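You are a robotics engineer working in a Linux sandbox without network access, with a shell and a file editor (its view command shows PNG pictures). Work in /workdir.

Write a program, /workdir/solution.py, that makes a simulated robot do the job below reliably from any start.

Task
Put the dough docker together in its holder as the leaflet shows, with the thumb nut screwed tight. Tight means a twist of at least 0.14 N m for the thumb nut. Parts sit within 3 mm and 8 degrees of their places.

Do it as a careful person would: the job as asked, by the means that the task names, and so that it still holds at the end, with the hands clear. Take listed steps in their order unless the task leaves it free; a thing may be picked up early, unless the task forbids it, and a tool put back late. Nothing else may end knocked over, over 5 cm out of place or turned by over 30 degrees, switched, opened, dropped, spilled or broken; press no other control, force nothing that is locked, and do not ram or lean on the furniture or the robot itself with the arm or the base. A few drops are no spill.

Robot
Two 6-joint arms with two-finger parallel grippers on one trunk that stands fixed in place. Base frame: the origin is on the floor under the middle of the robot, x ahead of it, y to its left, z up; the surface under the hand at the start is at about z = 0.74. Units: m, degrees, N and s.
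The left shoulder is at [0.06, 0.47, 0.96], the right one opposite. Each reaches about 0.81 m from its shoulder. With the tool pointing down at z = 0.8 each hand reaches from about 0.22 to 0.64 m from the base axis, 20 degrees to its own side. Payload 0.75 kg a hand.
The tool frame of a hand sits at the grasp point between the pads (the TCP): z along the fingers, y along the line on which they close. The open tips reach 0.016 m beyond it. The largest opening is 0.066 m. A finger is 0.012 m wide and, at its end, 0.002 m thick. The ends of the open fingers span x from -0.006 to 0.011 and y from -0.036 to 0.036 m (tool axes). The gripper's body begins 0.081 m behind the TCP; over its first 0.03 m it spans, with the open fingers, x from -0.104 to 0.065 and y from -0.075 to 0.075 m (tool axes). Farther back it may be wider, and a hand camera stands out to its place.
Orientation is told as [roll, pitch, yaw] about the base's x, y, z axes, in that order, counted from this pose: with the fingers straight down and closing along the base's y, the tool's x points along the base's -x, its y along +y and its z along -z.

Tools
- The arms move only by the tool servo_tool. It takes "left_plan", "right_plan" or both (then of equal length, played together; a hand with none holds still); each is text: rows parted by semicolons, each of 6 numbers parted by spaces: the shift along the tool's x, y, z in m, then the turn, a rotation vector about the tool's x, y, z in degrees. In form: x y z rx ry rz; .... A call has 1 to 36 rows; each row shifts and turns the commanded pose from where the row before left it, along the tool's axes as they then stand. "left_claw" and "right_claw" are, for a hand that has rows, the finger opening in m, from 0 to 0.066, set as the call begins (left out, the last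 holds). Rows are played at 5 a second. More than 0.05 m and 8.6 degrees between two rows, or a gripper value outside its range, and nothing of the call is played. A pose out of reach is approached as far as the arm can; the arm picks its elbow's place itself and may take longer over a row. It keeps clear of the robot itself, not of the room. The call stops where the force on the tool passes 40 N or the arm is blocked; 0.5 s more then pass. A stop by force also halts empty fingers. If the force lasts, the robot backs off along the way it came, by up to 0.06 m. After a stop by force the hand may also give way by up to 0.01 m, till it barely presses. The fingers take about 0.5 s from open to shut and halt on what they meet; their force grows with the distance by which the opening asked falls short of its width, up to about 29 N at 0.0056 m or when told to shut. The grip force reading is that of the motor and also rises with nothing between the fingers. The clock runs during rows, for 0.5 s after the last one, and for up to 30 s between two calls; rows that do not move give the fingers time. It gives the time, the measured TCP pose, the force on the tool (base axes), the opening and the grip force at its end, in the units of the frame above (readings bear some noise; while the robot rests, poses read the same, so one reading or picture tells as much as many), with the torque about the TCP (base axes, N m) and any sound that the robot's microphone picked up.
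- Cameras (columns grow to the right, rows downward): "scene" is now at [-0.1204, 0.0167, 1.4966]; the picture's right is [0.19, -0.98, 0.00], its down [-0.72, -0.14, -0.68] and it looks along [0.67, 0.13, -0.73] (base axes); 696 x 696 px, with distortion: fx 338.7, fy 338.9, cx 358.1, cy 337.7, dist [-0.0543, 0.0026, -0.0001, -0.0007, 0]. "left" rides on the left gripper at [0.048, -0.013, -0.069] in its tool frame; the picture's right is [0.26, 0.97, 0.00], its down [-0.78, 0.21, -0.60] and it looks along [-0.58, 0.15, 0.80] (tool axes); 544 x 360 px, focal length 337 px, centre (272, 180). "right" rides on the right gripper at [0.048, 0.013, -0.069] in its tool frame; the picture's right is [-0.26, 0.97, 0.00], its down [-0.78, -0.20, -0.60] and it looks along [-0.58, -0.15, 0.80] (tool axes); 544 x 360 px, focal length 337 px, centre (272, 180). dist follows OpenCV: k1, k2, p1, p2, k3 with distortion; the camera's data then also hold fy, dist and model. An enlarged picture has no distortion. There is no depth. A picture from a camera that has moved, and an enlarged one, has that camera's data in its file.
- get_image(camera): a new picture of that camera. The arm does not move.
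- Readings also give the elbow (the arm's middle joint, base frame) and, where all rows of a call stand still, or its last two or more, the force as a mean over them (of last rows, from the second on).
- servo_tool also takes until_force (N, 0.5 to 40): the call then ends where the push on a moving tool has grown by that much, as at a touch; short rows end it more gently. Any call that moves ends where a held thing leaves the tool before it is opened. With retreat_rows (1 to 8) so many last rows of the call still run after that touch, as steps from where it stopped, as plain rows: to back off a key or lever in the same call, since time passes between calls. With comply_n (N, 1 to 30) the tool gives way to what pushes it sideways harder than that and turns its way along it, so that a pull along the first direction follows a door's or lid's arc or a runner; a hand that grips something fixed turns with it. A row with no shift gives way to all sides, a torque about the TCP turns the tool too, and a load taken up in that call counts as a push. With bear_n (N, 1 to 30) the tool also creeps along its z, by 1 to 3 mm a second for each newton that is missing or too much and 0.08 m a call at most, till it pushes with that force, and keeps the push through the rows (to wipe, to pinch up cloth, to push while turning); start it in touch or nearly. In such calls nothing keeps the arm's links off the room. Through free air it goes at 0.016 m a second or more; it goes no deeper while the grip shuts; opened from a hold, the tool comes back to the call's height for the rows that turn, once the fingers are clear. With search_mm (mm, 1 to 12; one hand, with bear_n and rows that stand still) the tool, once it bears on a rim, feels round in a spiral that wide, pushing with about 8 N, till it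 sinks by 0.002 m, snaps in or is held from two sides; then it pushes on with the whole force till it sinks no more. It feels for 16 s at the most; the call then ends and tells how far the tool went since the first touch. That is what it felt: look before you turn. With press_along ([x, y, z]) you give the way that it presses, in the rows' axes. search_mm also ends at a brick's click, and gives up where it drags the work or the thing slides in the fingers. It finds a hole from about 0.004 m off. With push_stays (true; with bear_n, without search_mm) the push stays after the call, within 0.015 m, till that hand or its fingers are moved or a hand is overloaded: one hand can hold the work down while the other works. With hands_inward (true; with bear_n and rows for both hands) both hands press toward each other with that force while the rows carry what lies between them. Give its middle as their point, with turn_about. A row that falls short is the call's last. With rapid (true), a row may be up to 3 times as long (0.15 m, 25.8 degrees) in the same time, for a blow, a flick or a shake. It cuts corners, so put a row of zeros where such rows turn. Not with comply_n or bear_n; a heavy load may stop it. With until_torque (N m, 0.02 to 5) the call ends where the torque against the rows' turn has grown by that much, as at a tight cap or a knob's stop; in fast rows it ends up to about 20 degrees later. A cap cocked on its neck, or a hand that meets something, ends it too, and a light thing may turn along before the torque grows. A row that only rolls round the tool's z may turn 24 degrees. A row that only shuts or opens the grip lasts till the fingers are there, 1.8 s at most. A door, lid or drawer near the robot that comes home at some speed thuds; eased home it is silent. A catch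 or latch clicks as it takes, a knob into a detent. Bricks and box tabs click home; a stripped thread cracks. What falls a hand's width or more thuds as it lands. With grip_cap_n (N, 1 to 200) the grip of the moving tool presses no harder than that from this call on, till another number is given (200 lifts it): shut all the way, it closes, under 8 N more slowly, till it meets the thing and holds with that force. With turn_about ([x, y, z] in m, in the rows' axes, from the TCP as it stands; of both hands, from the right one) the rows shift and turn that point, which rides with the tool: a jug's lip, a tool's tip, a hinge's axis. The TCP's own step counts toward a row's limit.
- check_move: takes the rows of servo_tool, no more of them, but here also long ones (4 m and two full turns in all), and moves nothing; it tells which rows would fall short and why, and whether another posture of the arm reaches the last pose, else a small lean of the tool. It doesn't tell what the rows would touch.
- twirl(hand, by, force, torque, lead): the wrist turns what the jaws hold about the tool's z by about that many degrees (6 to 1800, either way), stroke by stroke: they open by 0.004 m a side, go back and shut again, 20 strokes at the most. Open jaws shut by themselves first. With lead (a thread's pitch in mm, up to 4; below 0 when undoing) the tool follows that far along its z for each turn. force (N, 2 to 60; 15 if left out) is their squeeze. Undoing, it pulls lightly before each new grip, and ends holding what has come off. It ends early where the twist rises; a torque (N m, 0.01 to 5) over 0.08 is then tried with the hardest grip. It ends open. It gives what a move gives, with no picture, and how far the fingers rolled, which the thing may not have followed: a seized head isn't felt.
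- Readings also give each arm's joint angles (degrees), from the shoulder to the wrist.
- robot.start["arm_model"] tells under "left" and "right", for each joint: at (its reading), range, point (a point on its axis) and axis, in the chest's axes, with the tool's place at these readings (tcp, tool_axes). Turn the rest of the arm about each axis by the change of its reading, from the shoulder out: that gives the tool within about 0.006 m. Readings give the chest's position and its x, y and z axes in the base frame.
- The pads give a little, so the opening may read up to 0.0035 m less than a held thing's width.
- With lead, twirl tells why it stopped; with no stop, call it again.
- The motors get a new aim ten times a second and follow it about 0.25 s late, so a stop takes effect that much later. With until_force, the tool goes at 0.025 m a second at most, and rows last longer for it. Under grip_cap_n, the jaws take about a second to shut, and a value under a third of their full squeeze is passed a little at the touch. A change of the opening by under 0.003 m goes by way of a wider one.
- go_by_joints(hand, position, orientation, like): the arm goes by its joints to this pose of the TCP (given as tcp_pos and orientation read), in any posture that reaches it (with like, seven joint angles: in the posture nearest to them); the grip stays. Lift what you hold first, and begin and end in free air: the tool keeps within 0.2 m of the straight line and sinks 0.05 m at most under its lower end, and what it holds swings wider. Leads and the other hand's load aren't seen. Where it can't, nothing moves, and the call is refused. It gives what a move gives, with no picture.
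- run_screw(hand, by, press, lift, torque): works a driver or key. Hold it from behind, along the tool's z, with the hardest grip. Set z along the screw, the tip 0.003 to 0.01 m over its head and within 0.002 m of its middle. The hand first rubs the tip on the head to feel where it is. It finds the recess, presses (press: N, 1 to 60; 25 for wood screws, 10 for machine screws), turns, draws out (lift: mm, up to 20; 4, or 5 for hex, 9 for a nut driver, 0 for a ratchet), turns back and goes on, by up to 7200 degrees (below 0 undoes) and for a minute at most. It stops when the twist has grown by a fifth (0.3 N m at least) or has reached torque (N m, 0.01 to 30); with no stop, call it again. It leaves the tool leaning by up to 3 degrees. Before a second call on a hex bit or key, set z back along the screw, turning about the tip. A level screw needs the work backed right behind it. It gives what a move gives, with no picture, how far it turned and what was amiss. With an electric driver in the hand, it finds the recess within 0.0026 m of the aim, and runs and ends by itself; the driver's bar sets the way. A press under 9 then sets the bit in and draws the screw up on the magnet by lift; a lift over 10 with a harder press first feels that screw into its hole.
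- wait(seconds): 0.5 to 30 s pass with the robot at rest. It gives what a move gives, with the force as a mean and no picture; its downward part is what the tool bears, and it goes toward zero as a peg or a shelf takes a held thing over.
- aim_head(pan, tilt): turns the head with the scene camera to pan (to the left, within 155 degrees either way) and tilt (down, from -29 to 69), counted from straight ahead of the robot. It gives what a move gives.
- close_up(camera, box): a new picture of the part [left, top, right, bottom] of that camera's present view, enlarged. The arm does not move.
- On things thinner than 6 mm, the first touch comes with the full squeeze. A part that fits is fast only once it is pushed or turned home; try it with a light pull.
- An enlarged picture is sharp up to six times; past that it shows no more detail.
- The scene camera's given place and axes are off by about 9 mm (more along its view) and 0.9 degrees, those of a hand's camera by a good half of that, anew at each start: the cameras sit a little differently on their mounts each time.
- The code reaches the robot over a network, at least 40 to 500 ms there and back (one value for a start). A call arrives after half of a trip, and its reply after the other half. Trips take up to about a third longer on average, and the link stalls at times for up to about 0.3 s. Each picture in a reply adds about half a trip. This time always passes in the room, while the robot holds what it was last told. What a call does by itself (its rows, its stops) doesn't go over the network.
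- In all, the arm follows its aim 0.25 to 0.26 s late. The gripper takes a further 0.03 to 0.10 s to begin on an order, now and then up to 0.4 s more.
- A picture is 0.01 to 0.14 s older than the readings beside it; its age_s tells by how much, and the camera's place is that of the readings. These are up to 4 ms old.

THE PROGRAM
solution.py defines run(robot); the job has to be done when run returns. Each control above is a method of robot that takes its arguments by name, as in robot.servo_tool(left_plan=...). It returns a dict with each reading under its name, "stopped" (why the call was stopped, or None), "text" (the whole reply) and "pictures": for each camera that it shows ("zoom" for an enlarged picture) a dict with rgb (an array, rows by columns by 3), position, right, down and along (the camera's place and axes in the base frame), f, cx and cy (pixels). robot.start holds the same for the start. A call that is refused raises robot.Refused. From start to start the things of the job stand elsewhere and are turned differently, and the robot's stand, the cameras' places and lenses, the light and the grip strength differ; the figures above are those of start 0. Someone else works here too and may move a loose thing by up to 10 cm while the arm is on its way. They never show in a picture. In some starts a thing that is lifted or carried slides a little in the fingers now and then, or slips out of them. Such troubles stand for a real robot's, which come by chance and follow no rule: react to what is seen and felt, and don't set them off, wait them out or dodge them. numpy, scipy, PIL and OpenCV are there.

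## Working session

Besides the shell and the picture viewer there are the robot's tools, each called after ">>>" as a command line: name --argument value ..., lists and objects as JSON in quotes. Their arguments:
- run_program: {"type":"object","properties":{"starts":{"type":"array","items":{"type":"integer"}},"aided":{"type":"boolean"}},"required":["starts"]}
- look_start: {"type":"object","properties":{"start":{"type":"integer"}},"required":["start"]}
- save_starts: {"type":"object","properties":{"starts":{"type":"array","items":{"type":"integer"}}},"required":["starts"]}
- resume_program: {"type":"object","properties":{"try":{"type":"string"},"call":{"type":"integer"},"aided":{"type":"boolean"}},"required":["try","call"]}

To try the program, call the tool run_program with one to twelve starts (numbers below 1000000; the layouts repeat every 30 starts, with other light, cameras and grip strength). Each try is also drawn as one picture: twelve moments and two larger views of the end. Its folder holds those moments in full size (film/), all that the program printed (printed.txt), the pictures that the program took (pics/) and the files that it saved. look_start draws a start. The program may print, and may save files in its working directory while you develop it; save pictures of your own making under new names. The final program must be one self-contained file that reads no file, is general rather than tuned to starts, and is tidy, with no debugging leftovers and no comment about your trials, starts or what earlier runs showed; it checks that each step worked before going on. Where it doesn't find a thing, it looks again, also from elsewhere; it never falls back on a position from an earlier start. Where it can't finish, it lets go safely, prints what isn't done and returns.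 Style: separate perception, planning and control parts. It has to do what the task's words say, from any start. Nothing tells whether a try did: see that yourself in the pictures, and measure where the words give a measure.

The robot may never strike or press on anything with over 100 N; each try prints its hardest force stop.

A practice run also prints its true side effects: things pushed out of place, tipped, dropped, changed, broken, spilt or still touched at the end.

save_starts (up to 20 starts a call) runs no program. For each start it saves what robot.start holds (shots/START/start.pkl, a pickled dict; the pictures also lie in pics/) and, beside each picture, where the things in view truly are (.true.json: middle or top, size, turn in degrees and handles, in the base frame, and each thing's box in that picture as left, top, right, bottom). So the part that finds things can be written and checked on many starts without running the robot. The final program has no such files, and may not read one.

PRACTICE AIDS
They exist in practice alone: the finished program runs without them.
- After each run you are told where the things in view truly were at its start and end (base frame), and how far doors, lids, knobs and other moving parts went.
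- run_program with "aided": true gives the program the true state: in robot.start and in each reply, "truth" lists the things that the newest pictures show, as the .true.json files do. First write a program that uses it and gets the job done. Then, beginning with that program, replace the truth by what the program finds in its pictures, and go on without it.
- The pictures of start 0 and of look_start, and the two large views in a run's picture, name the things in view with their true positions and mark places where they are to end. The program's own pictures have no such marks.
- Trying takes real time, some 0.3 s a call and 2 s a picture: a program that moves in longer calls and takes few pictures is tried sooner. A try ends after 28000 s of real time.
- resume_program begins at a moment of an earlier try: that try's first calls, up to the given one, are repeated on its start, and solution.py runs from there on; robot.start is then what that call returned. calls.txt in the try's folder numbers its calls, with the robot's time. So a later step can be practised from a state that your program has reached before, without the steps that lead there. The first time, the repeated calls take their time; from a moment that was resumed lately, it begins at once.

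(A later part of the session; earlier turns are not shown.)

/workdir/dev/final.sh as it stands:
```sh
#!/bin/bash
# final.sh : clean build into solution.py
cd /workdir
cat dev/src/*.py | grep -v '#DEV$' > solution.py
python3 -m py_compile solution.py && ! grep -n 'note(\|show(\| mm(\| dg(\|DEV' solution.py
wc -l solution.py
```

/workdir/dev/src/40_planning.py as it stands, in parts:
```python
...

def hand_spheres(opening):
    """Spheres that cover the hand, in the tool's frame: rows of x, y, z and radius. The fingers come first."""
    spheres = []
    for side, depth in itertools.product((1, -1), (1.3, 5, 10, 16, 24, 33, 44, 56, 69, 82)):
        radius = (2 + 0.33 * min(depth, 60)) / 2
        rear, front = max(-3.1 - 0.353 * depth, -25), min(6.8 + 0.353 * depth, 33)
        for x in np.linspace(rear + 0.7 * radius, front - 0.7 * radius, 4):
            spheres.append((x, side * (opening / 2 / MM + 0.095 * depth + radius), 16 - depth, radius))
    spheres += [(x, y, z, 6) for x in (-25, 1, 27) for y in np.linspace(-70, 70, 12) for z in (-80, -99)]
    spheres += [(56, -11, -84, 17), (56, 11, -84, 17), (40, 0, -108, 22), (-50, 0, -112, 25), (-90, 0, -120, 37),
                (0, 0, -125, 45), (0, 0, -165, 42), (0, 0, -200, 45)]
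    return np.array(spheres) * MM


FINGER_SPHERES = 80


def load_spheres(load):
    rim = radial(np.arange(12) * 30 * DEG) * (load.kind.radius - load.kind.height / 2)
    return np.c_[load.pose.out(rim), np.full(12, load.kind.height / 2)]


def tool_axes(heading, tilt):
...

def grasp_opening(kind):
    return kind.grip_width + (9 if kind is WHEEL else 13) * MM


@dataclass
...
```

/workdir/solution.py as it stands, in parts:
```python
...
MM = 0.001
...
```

```bash
cd /workdir; cat dev/src/50_control.py dev/src/53_nut.py | grep -v '#DEV$'
```

```text
# ======================================================================================
# Control: the link to the robot and the motion of one arm
# ======================================================================================

TOUCHING = 7.0


class Trouble(Exception):
    """A step did not work out."""


class Stopped(Trouble):
    """The robot ended a move early."""


class Link:
    """The robot's controls and its latest readings."""

    def __init__(self, robot):
        self.robot = robot
        self.start = self.readings = robot.start

    def order(self, control, **arguments):
        reply = getattr(self.robot, control)(**arguments)
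        if "left_tcp_pos" in reply:
            self.readings = reply
        return reply


class Arm:
    """Moves one arm. A joint's friction makes it trail its command, so the command is sent that far ahead."""

    ROW_SHIFT, ROW_TURN, ROWS_A_CALL = 0.045, 8 * DEG, 36
    NOTICEABLE = vec(0.025, 0.025, 0.035, 0.08, 0.06, 0.15) * DEG

    def __init__(self, link, hand):
        self.link, self.hand = link, hand
        self.kinematics = Kinematics(link.start["arm_model"][hand], vec(*link.start["chest position"]))
        self.command, self.aim = self.joints, self.pose
        self.direction, self.travelled = np.zeros(6), np.zeros(6)
        self.friction = vec((0.17, -0.2, 0.25, 0.2, 0.15, 0.2), (-0.17, -0.3, -0.55, -0.2, -0.45, -0.2)) * DEG
        self.command_known = False

    def reading(self, name):
        return self.link.readings[f"{self.hand}_{name}"]

    @property
    def pose(self):
        orientation = Rotation.from_euler("xyz", self.reading("orientation"), degrees=True).as_matrix()
        return Pose(vec(*self.reading("tcp_pos")), orientation @ TOOL_DOWN)

    @property
    def joints(self):
        return self.kinematics.inverse(self.pose)

    @property
    def opening(self):
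        return self.reading("width")

    @property
    def push(self):
        """The upward force on the tool."""
        return self.reading("force")[2]

    @property
    def twist(self):
        """The torque on the tool about the vertical."""
        return self.reading("torque")[2]

    def lag(self, q, direction):
        """By how much each joint trails its command when it has moved in that direction."""
        reach = norm((self.kinematics.forward(q).p - self.kinematics.shoulder)[:2])
        forward, backward = self.friction[0], self.friction[1] - vec(0, 4.45 * DEG * reach, 0, 0, 0, 0)
        return (forward + backward + direction * (forward - backward)) / 2

    def learn_friction(self):
        """After a move through free air, trim the lag to what the joints show."""
        surprise = np.clip(self.command - self.joints - self.lag(self.joints, self.direction), -0.4 * DEG, 0.4 * DEG)
        self.friction += 0.2 * surprise * vec(self.direction > 0, self.direction < 0) * (self.travelled > 1.5 * DEG)

    def synchronise(self):
        """Give the arm an absolute command where it stands, so that the command is known."""
        self.command = self.joints + self.lag(self.joints, 0)
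        self.direction = np.zeros(6)
        self.aim = self.kinematics.forward(self.command)
        orientation = Rotation.from_matrix(self.aim.R @ TOOL_DOWN).as_euler("xyz", degrees=True)
        self.link.order("go_by_joints", hand=self.hand, position=self.aim.p.tolist(), orientation=orientation.tolist(),
                        like=self.reading("joint angles"))
        self.command_known = True

    def row_to(self, pose):
        """A row that takes the tool's aim to that pose. It is rounded as the robot will, so that no error builds up."""
        step = self.aim.inverse() @ pose
        shift, rotation = step.p.round(4), (rotvec(step.R) / DEG).round(2)
        self.aim = self.aim @ Pose(shift, turn(rotation * DEG))
        return " ".join(f"{x:.4f}" for x in (*shift, *rotation))

    def play(self, commands, opening=None, rest=0, **options):
        """Send joint commands, one a row, as steps of the tool."""
        rows = []
        for q in commands:
            last, pose = self.aim, self.kinematics.forward(q)
            count = int(max(norm(pose.p - last.p) / self.ROW_SHIFT, norm(rotvec(last.R.T @ pose.R)) / self.ROW_TURN)) + 1
            rows += [self.row_to(last.toward(pose, (k + 1) / count)) for k in range(count)]
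            self.command = q
        rows += ["0 0 0 0 0 0"] * rest
        if opening is not None:
            options[f"{self.hand}_claw"] = float(np.clip(opening, 0, FULL_OPENING))
        for first in range(0, len(rows), self.ROWS_A_CALL):
            options[f"{self.hand}_plan"] = ";".join(rows[first:first + self.ROWS_A_CALL])
            reply = self.link.order("servo_tool", **options)
            if reply["stopped"] or "out of reach" in reply["text"]:
                self.command, self.command_known = self.joints, False
                raise Stopped(f"the {self.hand} arm fell short: {reply['stopped'] or 'out of reach'}")

    def follow(self, path, **options):
        """Take the joints through the path's angles."""
        self.play(self.commands_for(path), **options)

    def commands_for(self, path):
        if not self.command_known:
            self.synchronise()
        q, commands = self.joints, []
        extra = self.command - q - self.lag(q, self.direction)
        self.travelled = np.zeros(6)
        for target in path:
            moves = np.abs(target - q) > self.NOTICEABLE
            direction = np.where(moves, np.sign(target - q), self.direction)
            onward = direction == self.direction
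            self.travelled = self.travelled * onward + moves * np.abs(target - q)
            extra = extra * onward * np.exp(-np.abs(target - q) / (3 * DEG))
            sharp = np.abs(target - q) > (0.5 * DEG if commands else 0)
            if len(path) > 1 and (sharp & ~onward).any():
                commands.append(q + self.lag(q, direction) + extra)
            self.direction, q = direction, np.where(moves, target, q)
            commands.append(q + self.lag(q, direction) + extra)
        return commands

    def go_through(self, waypoints, **options):
        """Travel along straight lines between joint waypoints, about as fast as the rows allow."""
        fine = np.vstack([np.linspace(a, b, 20) for a, b in zip(waypoints, waypoints[1:])])
        poses = self.kinematics.forward(fine)
        turns = Rotation.from_matrix(poses.R[:-1].swapaxes(1, 2) @ poses.R[1:]).magnitude()
        rows = np.max([np.linalg.norm(np.diff(poses.p, axis=0), axis=1) / 0.036, turns / (7.2 * DEG),
                       np.abs(np.diff(fine, axis=0)).max(1) / (9 * DEG)], 0)
        times = np.r_[0, np.cumsum(rows + 1e-9)]
        ramp = vec(0.15, 0.4, 0.7)
        speeds = np.r_[ramp, np.ones(max(int(times[-1] - 2 * ramp.sum()) + 1, 0)), ramp[::-1]]
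        stops = np.cumsum(speeds) / speeds.sum() * times[-1]
        self.follow(np.array([np.interp(stops, times, joint) for joint in fine.T]).T, **options)
        self.learn_friction()

    def go_straight(self, pose, speed=0.1, via=(), **options):
        path = []
        for start, end in itertools.pairwise((self.pose, *via, pose)):
            length = max(norm(end.p - start.p), 0.15 * norm(rotvec(start.R.T @ end.R)))
            path += [self.kinematics.inverse(start.toward(end, share)) for share in eased(int(length / speed * 5) + 1)]
        self.follow(path, **options)

    def nudge(self, pose, point):
        """Make up a small miss of a point of the tool with the outer joints, which take finer steps."""
        q = self.joints
        here, probes = self.kinematics.forward(q), self.kinematics.forward(q + 1e-4 * np.eye(6)[2:])
        shifts = (probes.p + probes.R @ point - here.out(point)) / 1e-4
        turns = rotvec(probes.R @ here.R.T) / 1e-4
        lever = 0.01
        miss = np.r_[pose.out(point) - here.out(point), lever * rotvec(pose.R @ here.R.T)]
        self.follow([q + np.r_[0, 0, np.linalg.lstsq(np.c_[shifts, lever * turns].T, miss, rcond=None)[0]]], rest=1)

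    def settle(self, pose, tolerance, point=FINGER_END, opening=None, slack=0.0):
        """Go straight to the pose and correct till that point of the tool is within the tolerance; give its miss.

        The tool may stay higher or lower by the slack.
        """
        self.go_straight(pose, 0.08, rest=1, opening=opening)
        self.learn_friction()
        for _ in range(3):
            aim = pose.shifted(np.clip((self.pose.out(point) - pose.out(point))[2], -slack, slack) * UP)
            miss = norm(self.pose.out(point) - aim.out(point))
            if miss < tolerance or self.push > TOUCHING:
                break
            if miss < 4 * MM:
                self.nudge(aim, point)
            else:
                self.go_straight(pose, 0.08, rest=1)
        return self.pose.out(point) - pose.out(point)

    def grip(self, opening, force=None, rest=4):
        with suppress(Stopped):
            self.play([], opening=opening, rest=rest, **({} if force is None else {"grip_cap_n": force}))


def eased(count):
    """Shares of a way, row by row, with a gentle start and end."""
    t = np.arange(1, count + 1) / count
    return (t + t * t * (3 - 2 * t)) / 2


# ---- Screwing the nut on ---------------------------------------------------------------------

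@dataclass(frozen=True)
class Pace:
    """How to turn the nut: the grip, the turn in a row, the rows between two readings and the twist at which to stop."""
    grip: float
    row_turn: float
    rows: int
    twist: float


RUNNING = Pace(16.0, 6 * DEG, 8, 0.18)
NEARING = Pace(16.0, 6 * DEG, 2, 0.18)
TIGHTENING = Pace(24.0, 3 * DEG, 1, 0.28)


class NutDriver:
    """Turns the nut stroke by stroke. The hand may lean, so it swings around the axle rather than rolling."""

    OVERLAP = 12 * DEG

    def __init__(self, hand, station, tips):
        self.hand, self.station = hand, station
        self.headings, self.tips = self.headings_of(station), tips
        self.heading, self.depth, self.yaw, self.turns = station.heading, 0.0, 0.0, 0.0

    @staticmethod
    def headings_of(station):
        """The tip is to be sighted from all along the stroke, as the readings' errors change along it."""
        return np.linspace(station.heading - station.stroke, station.heading, int(station.stroke / (50 * DEG)) + 2)

    def foot(self, heading, depth):
        """The pose of the nut's foot, so far below the tip, for the hand at that heading."""
        values = [np.interp(heading, self.headings, column) for column in np.array([(*t.p, *t.axis) for t in self.tips]).T]
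        return Pose(values[:3] - depth * UP, turn_between(UP, unit(vec(*values[3:]))))

    def pose(self, heading, depth):
        foot, axes = self.foot(heading, depth), tool_axes(heading, self.station.tilt)
        if self.hand.load:
            return self.hand.holding(foot, axes)
        return grasp_pose(NUT, foot.p + NUT.height / 2 * foot.axis, levelled(axes, foot.axis))

    def arc(self, heading, depth, row_turn):
        """Joint angles, row by row, for swinging the hand to that heading."""
        headings = np.linspace(self.heading, heading, int(abs(heading - self.heading) / row_turn) + 2)
        return [self.hand.arm.kinematics.inverse(self.hand.planner.within_reach(self.pose(h, depth))) for h in headings]

    def start(self):
        """Set the nut in the hand on the tip."""
        hand = self.hand
        hand.set_on_tip(self.foot(self.station.heading, 0), self.station)
        self.yaw, self.depth = (hand.arm.pose @ hand.load.pose).yaw, AXLE_CONE
        hand.world.count += 1

    def stroke(self, pace):
        """Turn the nut till the stroke ends or the twist has risen, and let it go; give the last twist."""
        arm = self.hand.arm
        press = 2 * MM if self.depth < THREAD_END / 2 else 0.5 * MM
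        commands = arm.commands_for(self.arc(self.headings[0], self.depth + press, pace.row_turn))
        try:
            for first in range(0, len(commands), pace.rows):
                before = arm.pose
                arm.play(commands[first:first + pace.rows])
                turned = (arm.pose @ before.inverse()).yaw
                self.heading, self.yaw, self.turns = self.heading + turned, self.yaw + turned, self.turns - turned / (2 * np.pi)
                self.depth = min(self.depth - turned / (2 * np.pi) * THREAD_PITCH, THREAD_END)
                if arm.twist > pace.twist:
                    break
            return arm.twist
        finally:
            self.hand.let_go()

    def expected(self):
        foot = self.foot(self.heading, self.depth)
        return Part(NUT, Pose(foot.p + NUT.height / 2 * foot.axis, foot.R @ rot_z(self.yaw)))

    def look(self):
        """The nut as seen between the open fingers, or None."""
        guess = self.expected()
        seen = self.hand.see(guess, 5 * MM) or self.hand.see(guess, 9 * MM, yaw_known=False)
        if seen is None or norm(seen.pose.p - guess.pose.p) > 9 * MM:
            return None
        self.depth = min(self.depth + 0.4 * (guess.pose.p - seen.pose.p)[2], THREAD_END)
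        self.yaw += wrap(seen.pose.yaw - self.yaw, NUT.period)
        pose = self.expected().pose
        return Part(NUT, Pose(vec(*seen.pose.p[:2], pose.p[2]), pose.R))

    def regrip(self, force):
        """Go back and take the nut anew, with each pad across two lobes."""
        hand, last = self.hand, self.station.heading + self.OVERLAP
        heading = last - (last - self.yaw - NUT.period / 2) % NUT.period
        hand.arm.follow(self.arc(heading, self.depth, 7.5 * DEG), rest=1)
        self.heading = heading
        seen = self.look()
        nut = seen or self.expected()
        at = grasp_pose(NUT, nut.pose.p, levelled(tool_axes(heading, self.station.tilt), nut.pose.axis))
        if not any(norm(hand.settle(at, 1.5 * MM)) < 3.5 * MM for _ in range(3)):
            raise Trouble("the fingers don't get round the thumb nut")
        try:
            hand.close_on(nut, force)
        except Trouble:
            if seen is None:
                hand.world.count -= 1
            raise

    def screw(self):
        """Run the nut down to the thread's end; then, with a new and harder grip, tighten it."""
        pace = RUNNING
        for _ in range(int(2 * THREAD_END / THREAD_PITCH * 2 * np.pi / self.station.stroke)):
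            if not self.hand.load:
                self.regrip(pace.grip)
            twist = self.stroke(pace)
            near_end = max(self.depth, AXLE_CONE + self.turns * THREAD_PITCH) > THREAD_END - 2 * MM
            if pace is TIGHTENING and twist > pace.twist:
                if not near_end:
                    raise Trouble("the nut jams before the thread's end")
                return
            pace = TIGHTENING if twist > RUNNING.twist else NEARING if near_end else RUNNING
        raise Trouble("the nut does not get tight")
```

```bash
cd /workdir; sed -n '130,400p' dev/src/40_planning.py | grep -v '#DEV$'
```

```text
        forearm = wrist[:, None] + vec(0.2, 0.4, 0.6, 0.8)[:, None] * (elbow - wrist)[:, None]
        points = np.concatenate([spheres[:, :3] @ tool.R.swapaxes(1, 2) + tool.p[:, None], forearm], 1)
        doubt = MM + 0.06 * np.minimum(np.linalg.norm(spheres[:, :3] - FINGER_END, axis=1), 0.13)
        radii = np.r_[spheres[:, 3] + doubt, [0.05] * 4]
        room = (points[..., 2] - TABLE_Z - radii)[:, FINGER_SPHERES if tips_down else 0:].min(1)
        flat = points.reshape(-1, 3)
        columns = np.ascontiguousarray(flat.T, np.float32)
        reach = np.tile(radii + AMPLE_ROOM, len(q)).astype(np.float32)
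        room = np.minimum(room, AMPLE_ROOM)
        for solid in solids + self.body:
            low, high = solid.bounds
            near = np.flatnonzero((columns[2] - reach < high[2]) & (columns[0] - reach < high[0]) & (columns[0] + reach > low[0]))
            near = near[(columns[1, near] - reach[near] < high[1]) & (columns[1, near] + reach[near] > low[1])]
            np.minimum.at(room, near // len(radii), solid.distance(flat[near]) - radii[near % len(radii)])
        return room

    def pose_costs(self, poses, spheres, solids, tips_down=False, live=None, spare=0.0):
        """The cost of each of an array of tool poses; infinite where the arm can't take it."""
        q = self.kinematics.inverse(poses)
        cost = self.strain(q)
        if live is not None:
            cost[~live] = np.inf
        valid = np.isfinite(cost)
        if valid.any():
            room = self.clearance(q[valid], spheres, solids, tips_down)
            cost[valid] += np.where(room > 0, 5 * np.exp((spare - np.abs(room)) / (4 * MM)), np.inf)
        return cost

    def sight_costs(self, poses, part, solids, live):
        """A cost for each pose from which the hand's camera would see the part badly."""
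        axes = poses.R[live]
        eye = poses.p[live] + axes @ self.camera_mount.p
        local = ((part.pose.p - eye)[:, None] @ axes @ self.camera_mount.R)[:, 0]
        outside = ((np.abs(local[:, :2]) + part.kind.radius + 6 * MM) / local[:, 2:] - FIELD_OF_VIEW).max(1)
        shares = np.linspace(0.15, 0.8, 9)
        points = eye[:, None] + shares[:, None] * (part.pose.p - eye)[:, None]
        near = [solid for solid in solids if solid.distance(part.pose.p.copy()) < 0.13] or solids
        gaps = np.min([solid.distance(points) for solid in near], 0)
        cost = np.zeros(len(live))
        cost[live] = 20 * np.maximum(outside, 0) + 3 * np.clip(1 - gaps / (shares * part.kind.radius), 0, 2).max(1) ** 2
        return cost

    def failure_costs(self, place, headings):
        """A cost for the headings that have failed at that place."""
        return sum(2.0 * (np.abs(wrap(headings - heading)) < 25 * DEG) for spot, heading in self.failures if norm(spot - place) < 25 * MM)

    def approaches(self, near, part, spheres, solids, live):
        """For each of an array of poses, the best way back from it to a roomy place, and that way's cost."""
        backs = HOVER * unit(np.vstack([UP] + [UP + lean * radial(np.arange(0, 360, 40) * DEG) for lean in (0.45, 1.2)]))
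        index = np.flatnonzero(live)
        axes = np.repeat(near.R[index], len(backs), 0)
        halfway, hover = [Pose((near.p[index, None] + share * backs).reshape(-1, 3), axes) for share in (0.4, 1)]
        costs = self.pose_costs(halfway, spheres, solids)
        costs = np.maximum(costs, self.pose_costs(hover, spheres, solids, live=np.isfinite(costs), spare=HOVER_ROOM))
        costs = (costs + self.sight_costs(hover, part, solids, np.isfinite(costs))).reshape(len(index), len(backs))
        costs += 1 - backs[:, 2] / HOVER + np.abs(near.R[index, :, 1] @ backs.T) / HOVER
        choice, cost = np.zeros(len(live), int), np.full(len(live), np.inf)
        choice[index], cost[index] = costs.argmin(1), costs.min(1) / 2
        return backs[choice], cost

    def grasp_costs(self, part, axes, solids):
        """For an array of tool axes: the poses just above the part, and the cost of taking it from each."""
        at = grasp_pose(part.kind, part.pose.p, axes)
        near, spheres = at.shifted(near_rise(part.kind) * UP), hand_spheres(grasp_opening(part.kind))
        cost = self.pose_costs(at, spheres, solids, True)
        cost = np.maximum(cost, self.pose_costs(near, spheres, solids, True, np.isfinite(cost)))
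        return near, cost + self.sight_costs(near, part, solids, np.isfinite(cost))

    def squared(self, wheel, grasp, solids):
        """The grasp, turned as far as there is room so that each fingertip comes between two of the wheel's pins."""
        headings = grasp.heading + np.arange(-24, 25, 2) * DEG
        cost = self.grasp_costs(wheel, tool_axes(headings, np.full(len(headings), grasp.tilt)), solids)[1]
        cost += (wrap(headings - wheel.pose.yaw - WHEEL.period / 2, WHEEL.period) / (4 * DEG)) ** 2 + np.abs(headings - grasp.heading)
        return replace(grasp, heading=headings[cost.argmin()]) if np.isfinite(cost.min()) else grasp

    def grasps(self, part, solids, tilts):
        """The best way to take a part at each tilt."""
        heading, tilt = [x.ravel() for x in np.meshgrid(self.HEADINGS, tilts)]
        near, cost = self.grasp_costs(part, tool_axes(heading, tilt), solids)
        cost += self.failure_costs(part.pose.p, heading)
        runner_up = np.sort(cost.reshape(len(tilts), -1), 1)[:, 1].repeat(len(self.HEADINGS))
        spheres = hand_spheres(grasp_opening(part.kind))
        backs, extra = self.approaches(near, part, spheres, solids, np.isfinite(cost) & (cost <= runner_up))
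        cost = cost + extra
        best = [min(np.flatnonzero(tilt == t), key=cost.__getitem__) for t in tilts]
        return [Grasp(self.hand, heading[i], tilt[i], backs[i], cost[i]) for i in best if np.isfinite(cost[i])]

    def reach_costs(self, kind, places, tilts):
        """For each place, the least strain with which the hand gets there, whatever may stand in its way."""
        heading, tilt = [x.ravel() for x in np.meshgrid(self.HEADINGS[::3], tilts)]
        at = grasp_pose(kind, places[:, None], tool_axes(heading, tilt))
        return self.strain(self.kinematics.inverse(Pose(at.p, np.broadcast_to(at.R, at.p.shape + (3,))))).min(1)

    def station(self, kind, tilt, tip, headings):
        """The best of the headings for putting a part over the axle, and for guiding it down or turning it."""
        def costs(turned, drop):
            at = grasp_pose(kind, tip + (kind.height / 2 - drop) * UP, tool_axes(headings - turned, np.full(len(headings), tilt)))
            q = self.kinematics.inverse(at)
            return self.strain(q) + 0.2 * np.abs(q[:, 3])

        stations = []
        leaning = ((tilt - (0 if kind is NUT else 20 * DEG)) / ((28 if kind is NUT else 18) * DEG)) ** 2
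        for stroke, extra in ((180 * DEG, 0), (135 * DEG, 0.3), (90 * DEG, 1), (70 * DEG, 4)) if kind is NUT else ((0, 0),):
            poses = [(0, -0.025)] + ([(t, 0.005) for t in np.linspace(-12 * DEG, stroke, 12)] if stroke else [(0, 0), (0, GUIDED)])
            each = np.array([costs(*pose) for pose in poses])
            cost = (each.mean(0) + each.max(0)) / 2 + extra + leaning + self.failure_costs(tip, headings)
            stations.append(Station(headings[cost.argmin()], tilt, stroke, cost.min()))
        return min(stations, key=lambda station: station.cost)

    def touches(self, part, lead, side, solids):
        """Ways to set a corner of one open finger so far from the part's middle, as drags that still lack their shift."""
        spheres, top = hand_spheres(FULL_OPENING), part.pose.p + lead
        solids = solids + [part.solid] * bool(part.solid.distance(top.copy()) > 0)
        inward = unit(self.kinematics.shoulder - top)
        angles = self.random.uniform((-180, -62, -55), (180, 62, 55), (4000, 3)) * DEG
        for spread in (10, 6, 3.5, 2, 1, 0):
            axes = rot_z(angles[:, 0]) @ rot_axis(angles[:, 1], 1, 2) @ rot_y(angles[:, 2]) @ TOOL_DOWN
            rises = axes[:, 2]
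            corners = FINGER_END + side * (FULL_OPENING / 2 + MM) * EY - 4.9 * MM * np.sign(rises[:, :1]) * EX
            pointed = (np.abs(rises[:, 0]) > 0.2) & (side * rises[:, 1] < 0.04) & (rises[:, 2] < -0.44)
            at = Pose(top + 2 * spread * MM * inward - (axes @ corners[..., None])[..., 0], axes)
            cost = self.pose_costs(at, spheres - vec(0, 0, 0, spread * MM), solids, True, pointed, spread * MM)
            cost += self.sight_costs(at, part, solids, np.isfinite(cost)) / 2 + self.failure_costs(part.pose.p, angles[:, 0])
            if spread:
                best = angles[np.argsort(cost)[:60]]
                angles = np.vstack([best + self.random.normal(size=best.shape) * spread * DEG * (k > 0) for k in range(10)])
        near = at.shifted(touch_rise(part) * UP)
        cost = np.maximum(cost, self.pose_costs(near, spheres, solids, True, np.isfinite(cost)))
        backs, extra = self.approaches(near, part, spheres, solids, np.isfinite(cost) & (cost <= np.sort(cost)[50]))
        cost = cost + extra
        return [Drag(self.hand, angles[i, 0], axes[i], corners[i], lead, backs[i], cost[i])
                for i in np.argsort(cost)[:100] if np.isfinite(cost[i])]

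    def drag(self, part, touches, shift, solids):
        """The best of the touches for drawing a part by that shift and leaving it there, or None."""
        if not touches:
            return None
        at = Pose(np.array([t.pose(part).p for t in touches]), np.array([t.axes for t in touches]))
        worst = np.zeros(len(touches))
        for offset in [shift + HOVER / 2 * UP] + list(np.linspace(shift, 0 * shift, int(norm(shift) / 0.015) + 2)):
            worst = np.maximum(worst, self.pose_costs(at.shifted(offset), hand_spheres(FULL_OPENING), solids, True, np.isfinite(worst)))
        return cheapest(replace(touch, shift=shift, cost=(touch.cost + cost) / 2) for touch, cost in zip(touches, worst))

    def guided_depth(self, seat, room, solids):
        """How far down the `room` on the axle the hand can go with a part, so that it has only a short way to fall."""
        depths = np.linspace(np.clip(GUIDED, room - GUIDED, room), min(room, 18 * MM), 16)
        poses = Pose(seat.p - depths[:, None] * UP, np.broadcast_to(seat.R, (len(depths), 3, 3)))
        q = self.kinematics.inverse(poses)
        clear = (self.clearance(q, hand_spheres(FULL_OPENING), solids) > MM) & np.isfinite(self.strain(q))
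        return depths[clear.argmax() if clear.any() else -1]

    def widest_opening(self, pose, opening, solids):
        """The full opening if there is room for it at that pose, else the given one."""
        room = self.clearance(self.kinematics.inverse(pose)[None], hand_spheres(FULL_OPENING), solids)[0]
        return FULL_OPENING if room > 2 * HOVER_ROOM else opening

    def within_reach(self, pose):
        """The pose, leant about the fingertips as little as keeps the elbow bent."""
        pivot = pose.out(FINGER_END)
        for _ in range(16):
            q = self.kinematics.inverse(pose)
            if q[2] > self.LOW[2] - 2 * DEG and q[1] < self.HIGH[1]:
                break
            pose = pose.turned(turn(0.5 * DEG * unit(np.cross(self.kinematics.shoulder - pivot, pose.axis))), pivot)
        return pose

    def lookouts(self, middle, solids):
        """Tool poses, well above all things, from which the hand's camera looks down around that point."""
        count = 2500
        places = middle * LEVEL + self.random.uniform((-0.2, -0.25, 1.0), (0.2, 0.25, 1.03), (count, 3))
        poses = Pose(places, tool_axes(self.random.uniform(0, 360, count) * DEG, self.random.uniform(-10, 35, count) * DEG))
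        costs = self.pose_costs(poses, hand_spheres(FULL_OPENING) + vec(0, 0, 0, 15 * MM), solids)
        return [Pose(poses.p[i], poses.R[i]) for i in np.flatnonzero(costs < 0.5)[:250]]

    def is_free(self, a, b, spheres, solids, room):
        count = int(np.abs((b - a) * vec(0.7, 0.7, 0.5, 0.25, 0.25, 0.13)).sum() / 0.012) + 2
        return self.clearance(np.linspace(a, b, count), spheres, solids).min() > room

    def route(self, start, goal, spheres, solids):
        """Joint waypoints of a clear way from start to goal, or None."""
        ends = self.clearance(np.array([start, goal]), spheres, solids)
        rooms = np.minimum(ends - 1.5 * MM, TRAVEL_ROOM)
        if self.is_free(start, goal, spheres, solids, TRAVEL_ROOM):
            return [start, goal]
        exits = [self.way_out(q, spheres, solids, room) for q, room in zip((start, goal), rooms)]
        if None in exits:
            return None
        middle = self.connect(exits[0][-1], exits[1][-1], spheres, solids)
        return middle and exits[0][:-1] + middle + exits[1][-2::-1]

    def way_out(self, q, spheres, solids, room):
        """Waypoints from a narrow place to one with room to travel, climbing the clearance."""
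        way = [q]
        for _ in range(14):
            here = self.clearance(way[-1][None], spheres, solids)[0]
            if here > TRAVEL_ROOM + 4 * MM:
                return way
            steps = way[-1] + self.random.normal(size=(60, 6)) * vec(1, 1, 1.5, 3, 3, 4) * DEG
            steps = steps[((steps > np.minimum(self.LOW, q)) & (steps < np.maximum(self.HIGH, q))).all(1)]
            for i in np.argsort(-self.clearance(steps, spheres, solids))[:5]:
                if self.is_free(way[-1], steps[i], spheres, solids, room):
                    way.append(steps[i])
                    break
        return None

    def connect(self, a, b, spheres, solids):
        """The shortest of some clear ways between two roomy postures, by way of raised ones."""
        def length(way):
            return np.abs(np.diff(way, axis=0) / JOINT_SPEEDS).max(1).sum()

        def raised(q, spread):
            step = self.random.normal(size=6) * vec(8, 8, 10, 10, 10, 15) * spread * DEG
            return np.clip(q + step - vec(0, 1, 0.4, 0, -0.6, 0) * self.random.uniform(3, 30) * DEG, self.LOW, self.HIGH)

        for spread in (0.3, 1, 2):
            ways = [[a, b]] + [[a, raised(a + self.random.uniform() * (b - a), spread), b] for _ in range(25)]
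            ways += [[a, raised(a, spread), raised(b, spread), b] for _ in range(40)]
            for way in sorted(ways, key=length):
                if all(self.is_free(p, q, spheres, solids, TRAVEL_ROOM) for p, q in zip(way, way[1:])):
                    return way
        return None


HOVER = 45 * MM
HOVER_ROOM = 4 * MM
GUIDED = 70 * MM
FIELD_OF_VIEW = vec(0.8, 0.53)
TRAVEL_ROOM = 18 * MM
AMPLE_ROOM = 26 * MM
JOINT_SPEEDS = vec(22, 22, 28, 40, 40, 40) * DEG


def near_rise(kind):
    """How far above the grasp the fingertips clear the part's top."""
    return kind.height + 4 * MM


def touch_rise(part):
    """The same above the place from which a fingertip moves the part."""
    return (13 if part.kind is NUT or not part.upright else 8) * MM
```

```bash
cd /workdir; cat > /tmp/e2.py <<'EOF'
exec(open('/workdir/dev/ed.py').read())
f='/workdir/dev/src/40_planning.py'
s=open(f).read()
i=s.index('\n\nHOVER = 45 * MM')
tail=s[i:]; s=s[:i]
consts=tail[:tail.index('\n\n\ndef near_rise')].strip('\n')
funcs=tail[tail.index('def near_rise'):].strip('\n')
s=s.replace('\nFINGER_SPHERES = 80\n\n\n','\n').replace('\n\n\n\ndef load_spheres','\n\n\ndef load_spheres')
s=s.replace('def hand_spheres(opening):', consts+'\nFINGER_SPHERES = 80\n\n\ndef hand_spheres(opening):')
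s=s.replace('def grasp_opening(kind):', funcs+'\n\n\ndef grasp_opening(kind):')
open(f,'w').write(s.rstrip('\n')+'\n')
EOF
python3 /tmp/e2.py; sed -n 1,36p dev/src/40_planning.py | cut -c1-100; grep -n -A14 'def near_rise' dev/src/40_planning.py; tail -3 dev/src/40_planning.py; dev/final.sh; python3 -m pyflakes solution.py 2>&1 | head; rm -rf dev/src_044; cp -r dev/src dev/src_044; cp solution.py dev/solution_044.py; python3 dev/mock.py 3
```

```text
# ======================================================================================
# Planning: clearance, grasps and paths
# ======================================================================================

HOVER = 45 * MM
HOVER_ROOM = 4 * MM
GUIDED = 70 * MM
FIELD_OF_VIEW = vec(0.8, 0.53)
TRAVEL_ROOM = 18 * MM
AMPLE_ROOM = 26 * MM
JOINT_SPEEDS = vec(22, 22, 28, 40, 40, 40) * DEG
FINGER_SPHERES = 80


def hand_spheres(opening):
    """Spheres that cover the hand, in the tool's frame: rows of x, y, z and radius. The fingers com
    spheres = []
    for side, depth in itertools.product((1, -1), (1.3, 5, 10, 16, 24, 33, 44, 56, 69, 82)):
        radius = (2 + 0.33 * min(depth, 60)) / 2
        rear, front = max(-3.1 - 0.353 * depth, -25), min(6.8 + 0.353 * depth, 33)
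        for x in np.linspace(rear + 0.7 * radius, front - 0.7 * radius, 4):
            spheres.append((x, side * (opening / 2 / MM + 0.095 * depth + radius), 16 - depth, radiu
    spheres += [(x, y, z, 6) for x in (-25, 1, 27) for y in np.linspace(-70, 70, 12) for z in (-80, 
    spheres += [(56, -11, -84, 17), (56, 11, -84, 17), (40, 0, -108, 22), (-50, 0, -112, 25), (-90, 
                (0, 0, -125, 45), (0, 0, -165, 42), (0, 0, -200, 45)]
    return np.array(spheres) * MM


def load_spheres(load):
    rim = radial(np.arange(12) * 30 * DEG) * (load.kind.radius - load.kind.height / 2)
    return np.c_[load.pose.out(rim), np.full(12, load.kind.height / 2)]


def tool_axes(heading, tilt):
72:def near_rise(kind):
73-    """How far above the grasp the fingertips clear the part's top."""
74-    return kind.height + 4 * MM
75-
76-
77-def touch_rise(part):
78-    """The same above the place from which a fingertip moves the part."""
79-    return (13 if part.kind is NUT or not part.upright else 8) * MM
80-
81-
82-def grasp_opening(kind):
83-    return kind.grip_width + (9 if kind is WHEEL else 13) * MM
84-
85-
86-@dataclass
                if all(self.is_free(p, q, spheres, solids, TRAVEL_ROOM) for p, q in zip(way, way[1:])):
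                    return way
        return None
2540 solution.py
python3.13: No module named pyflakes
Done: the docker is put together and its thumb nut is tight.
3 stack 14 turns 6.0 calls 515 pics 134 sim 1228 cpu 14 least room 4.5
```

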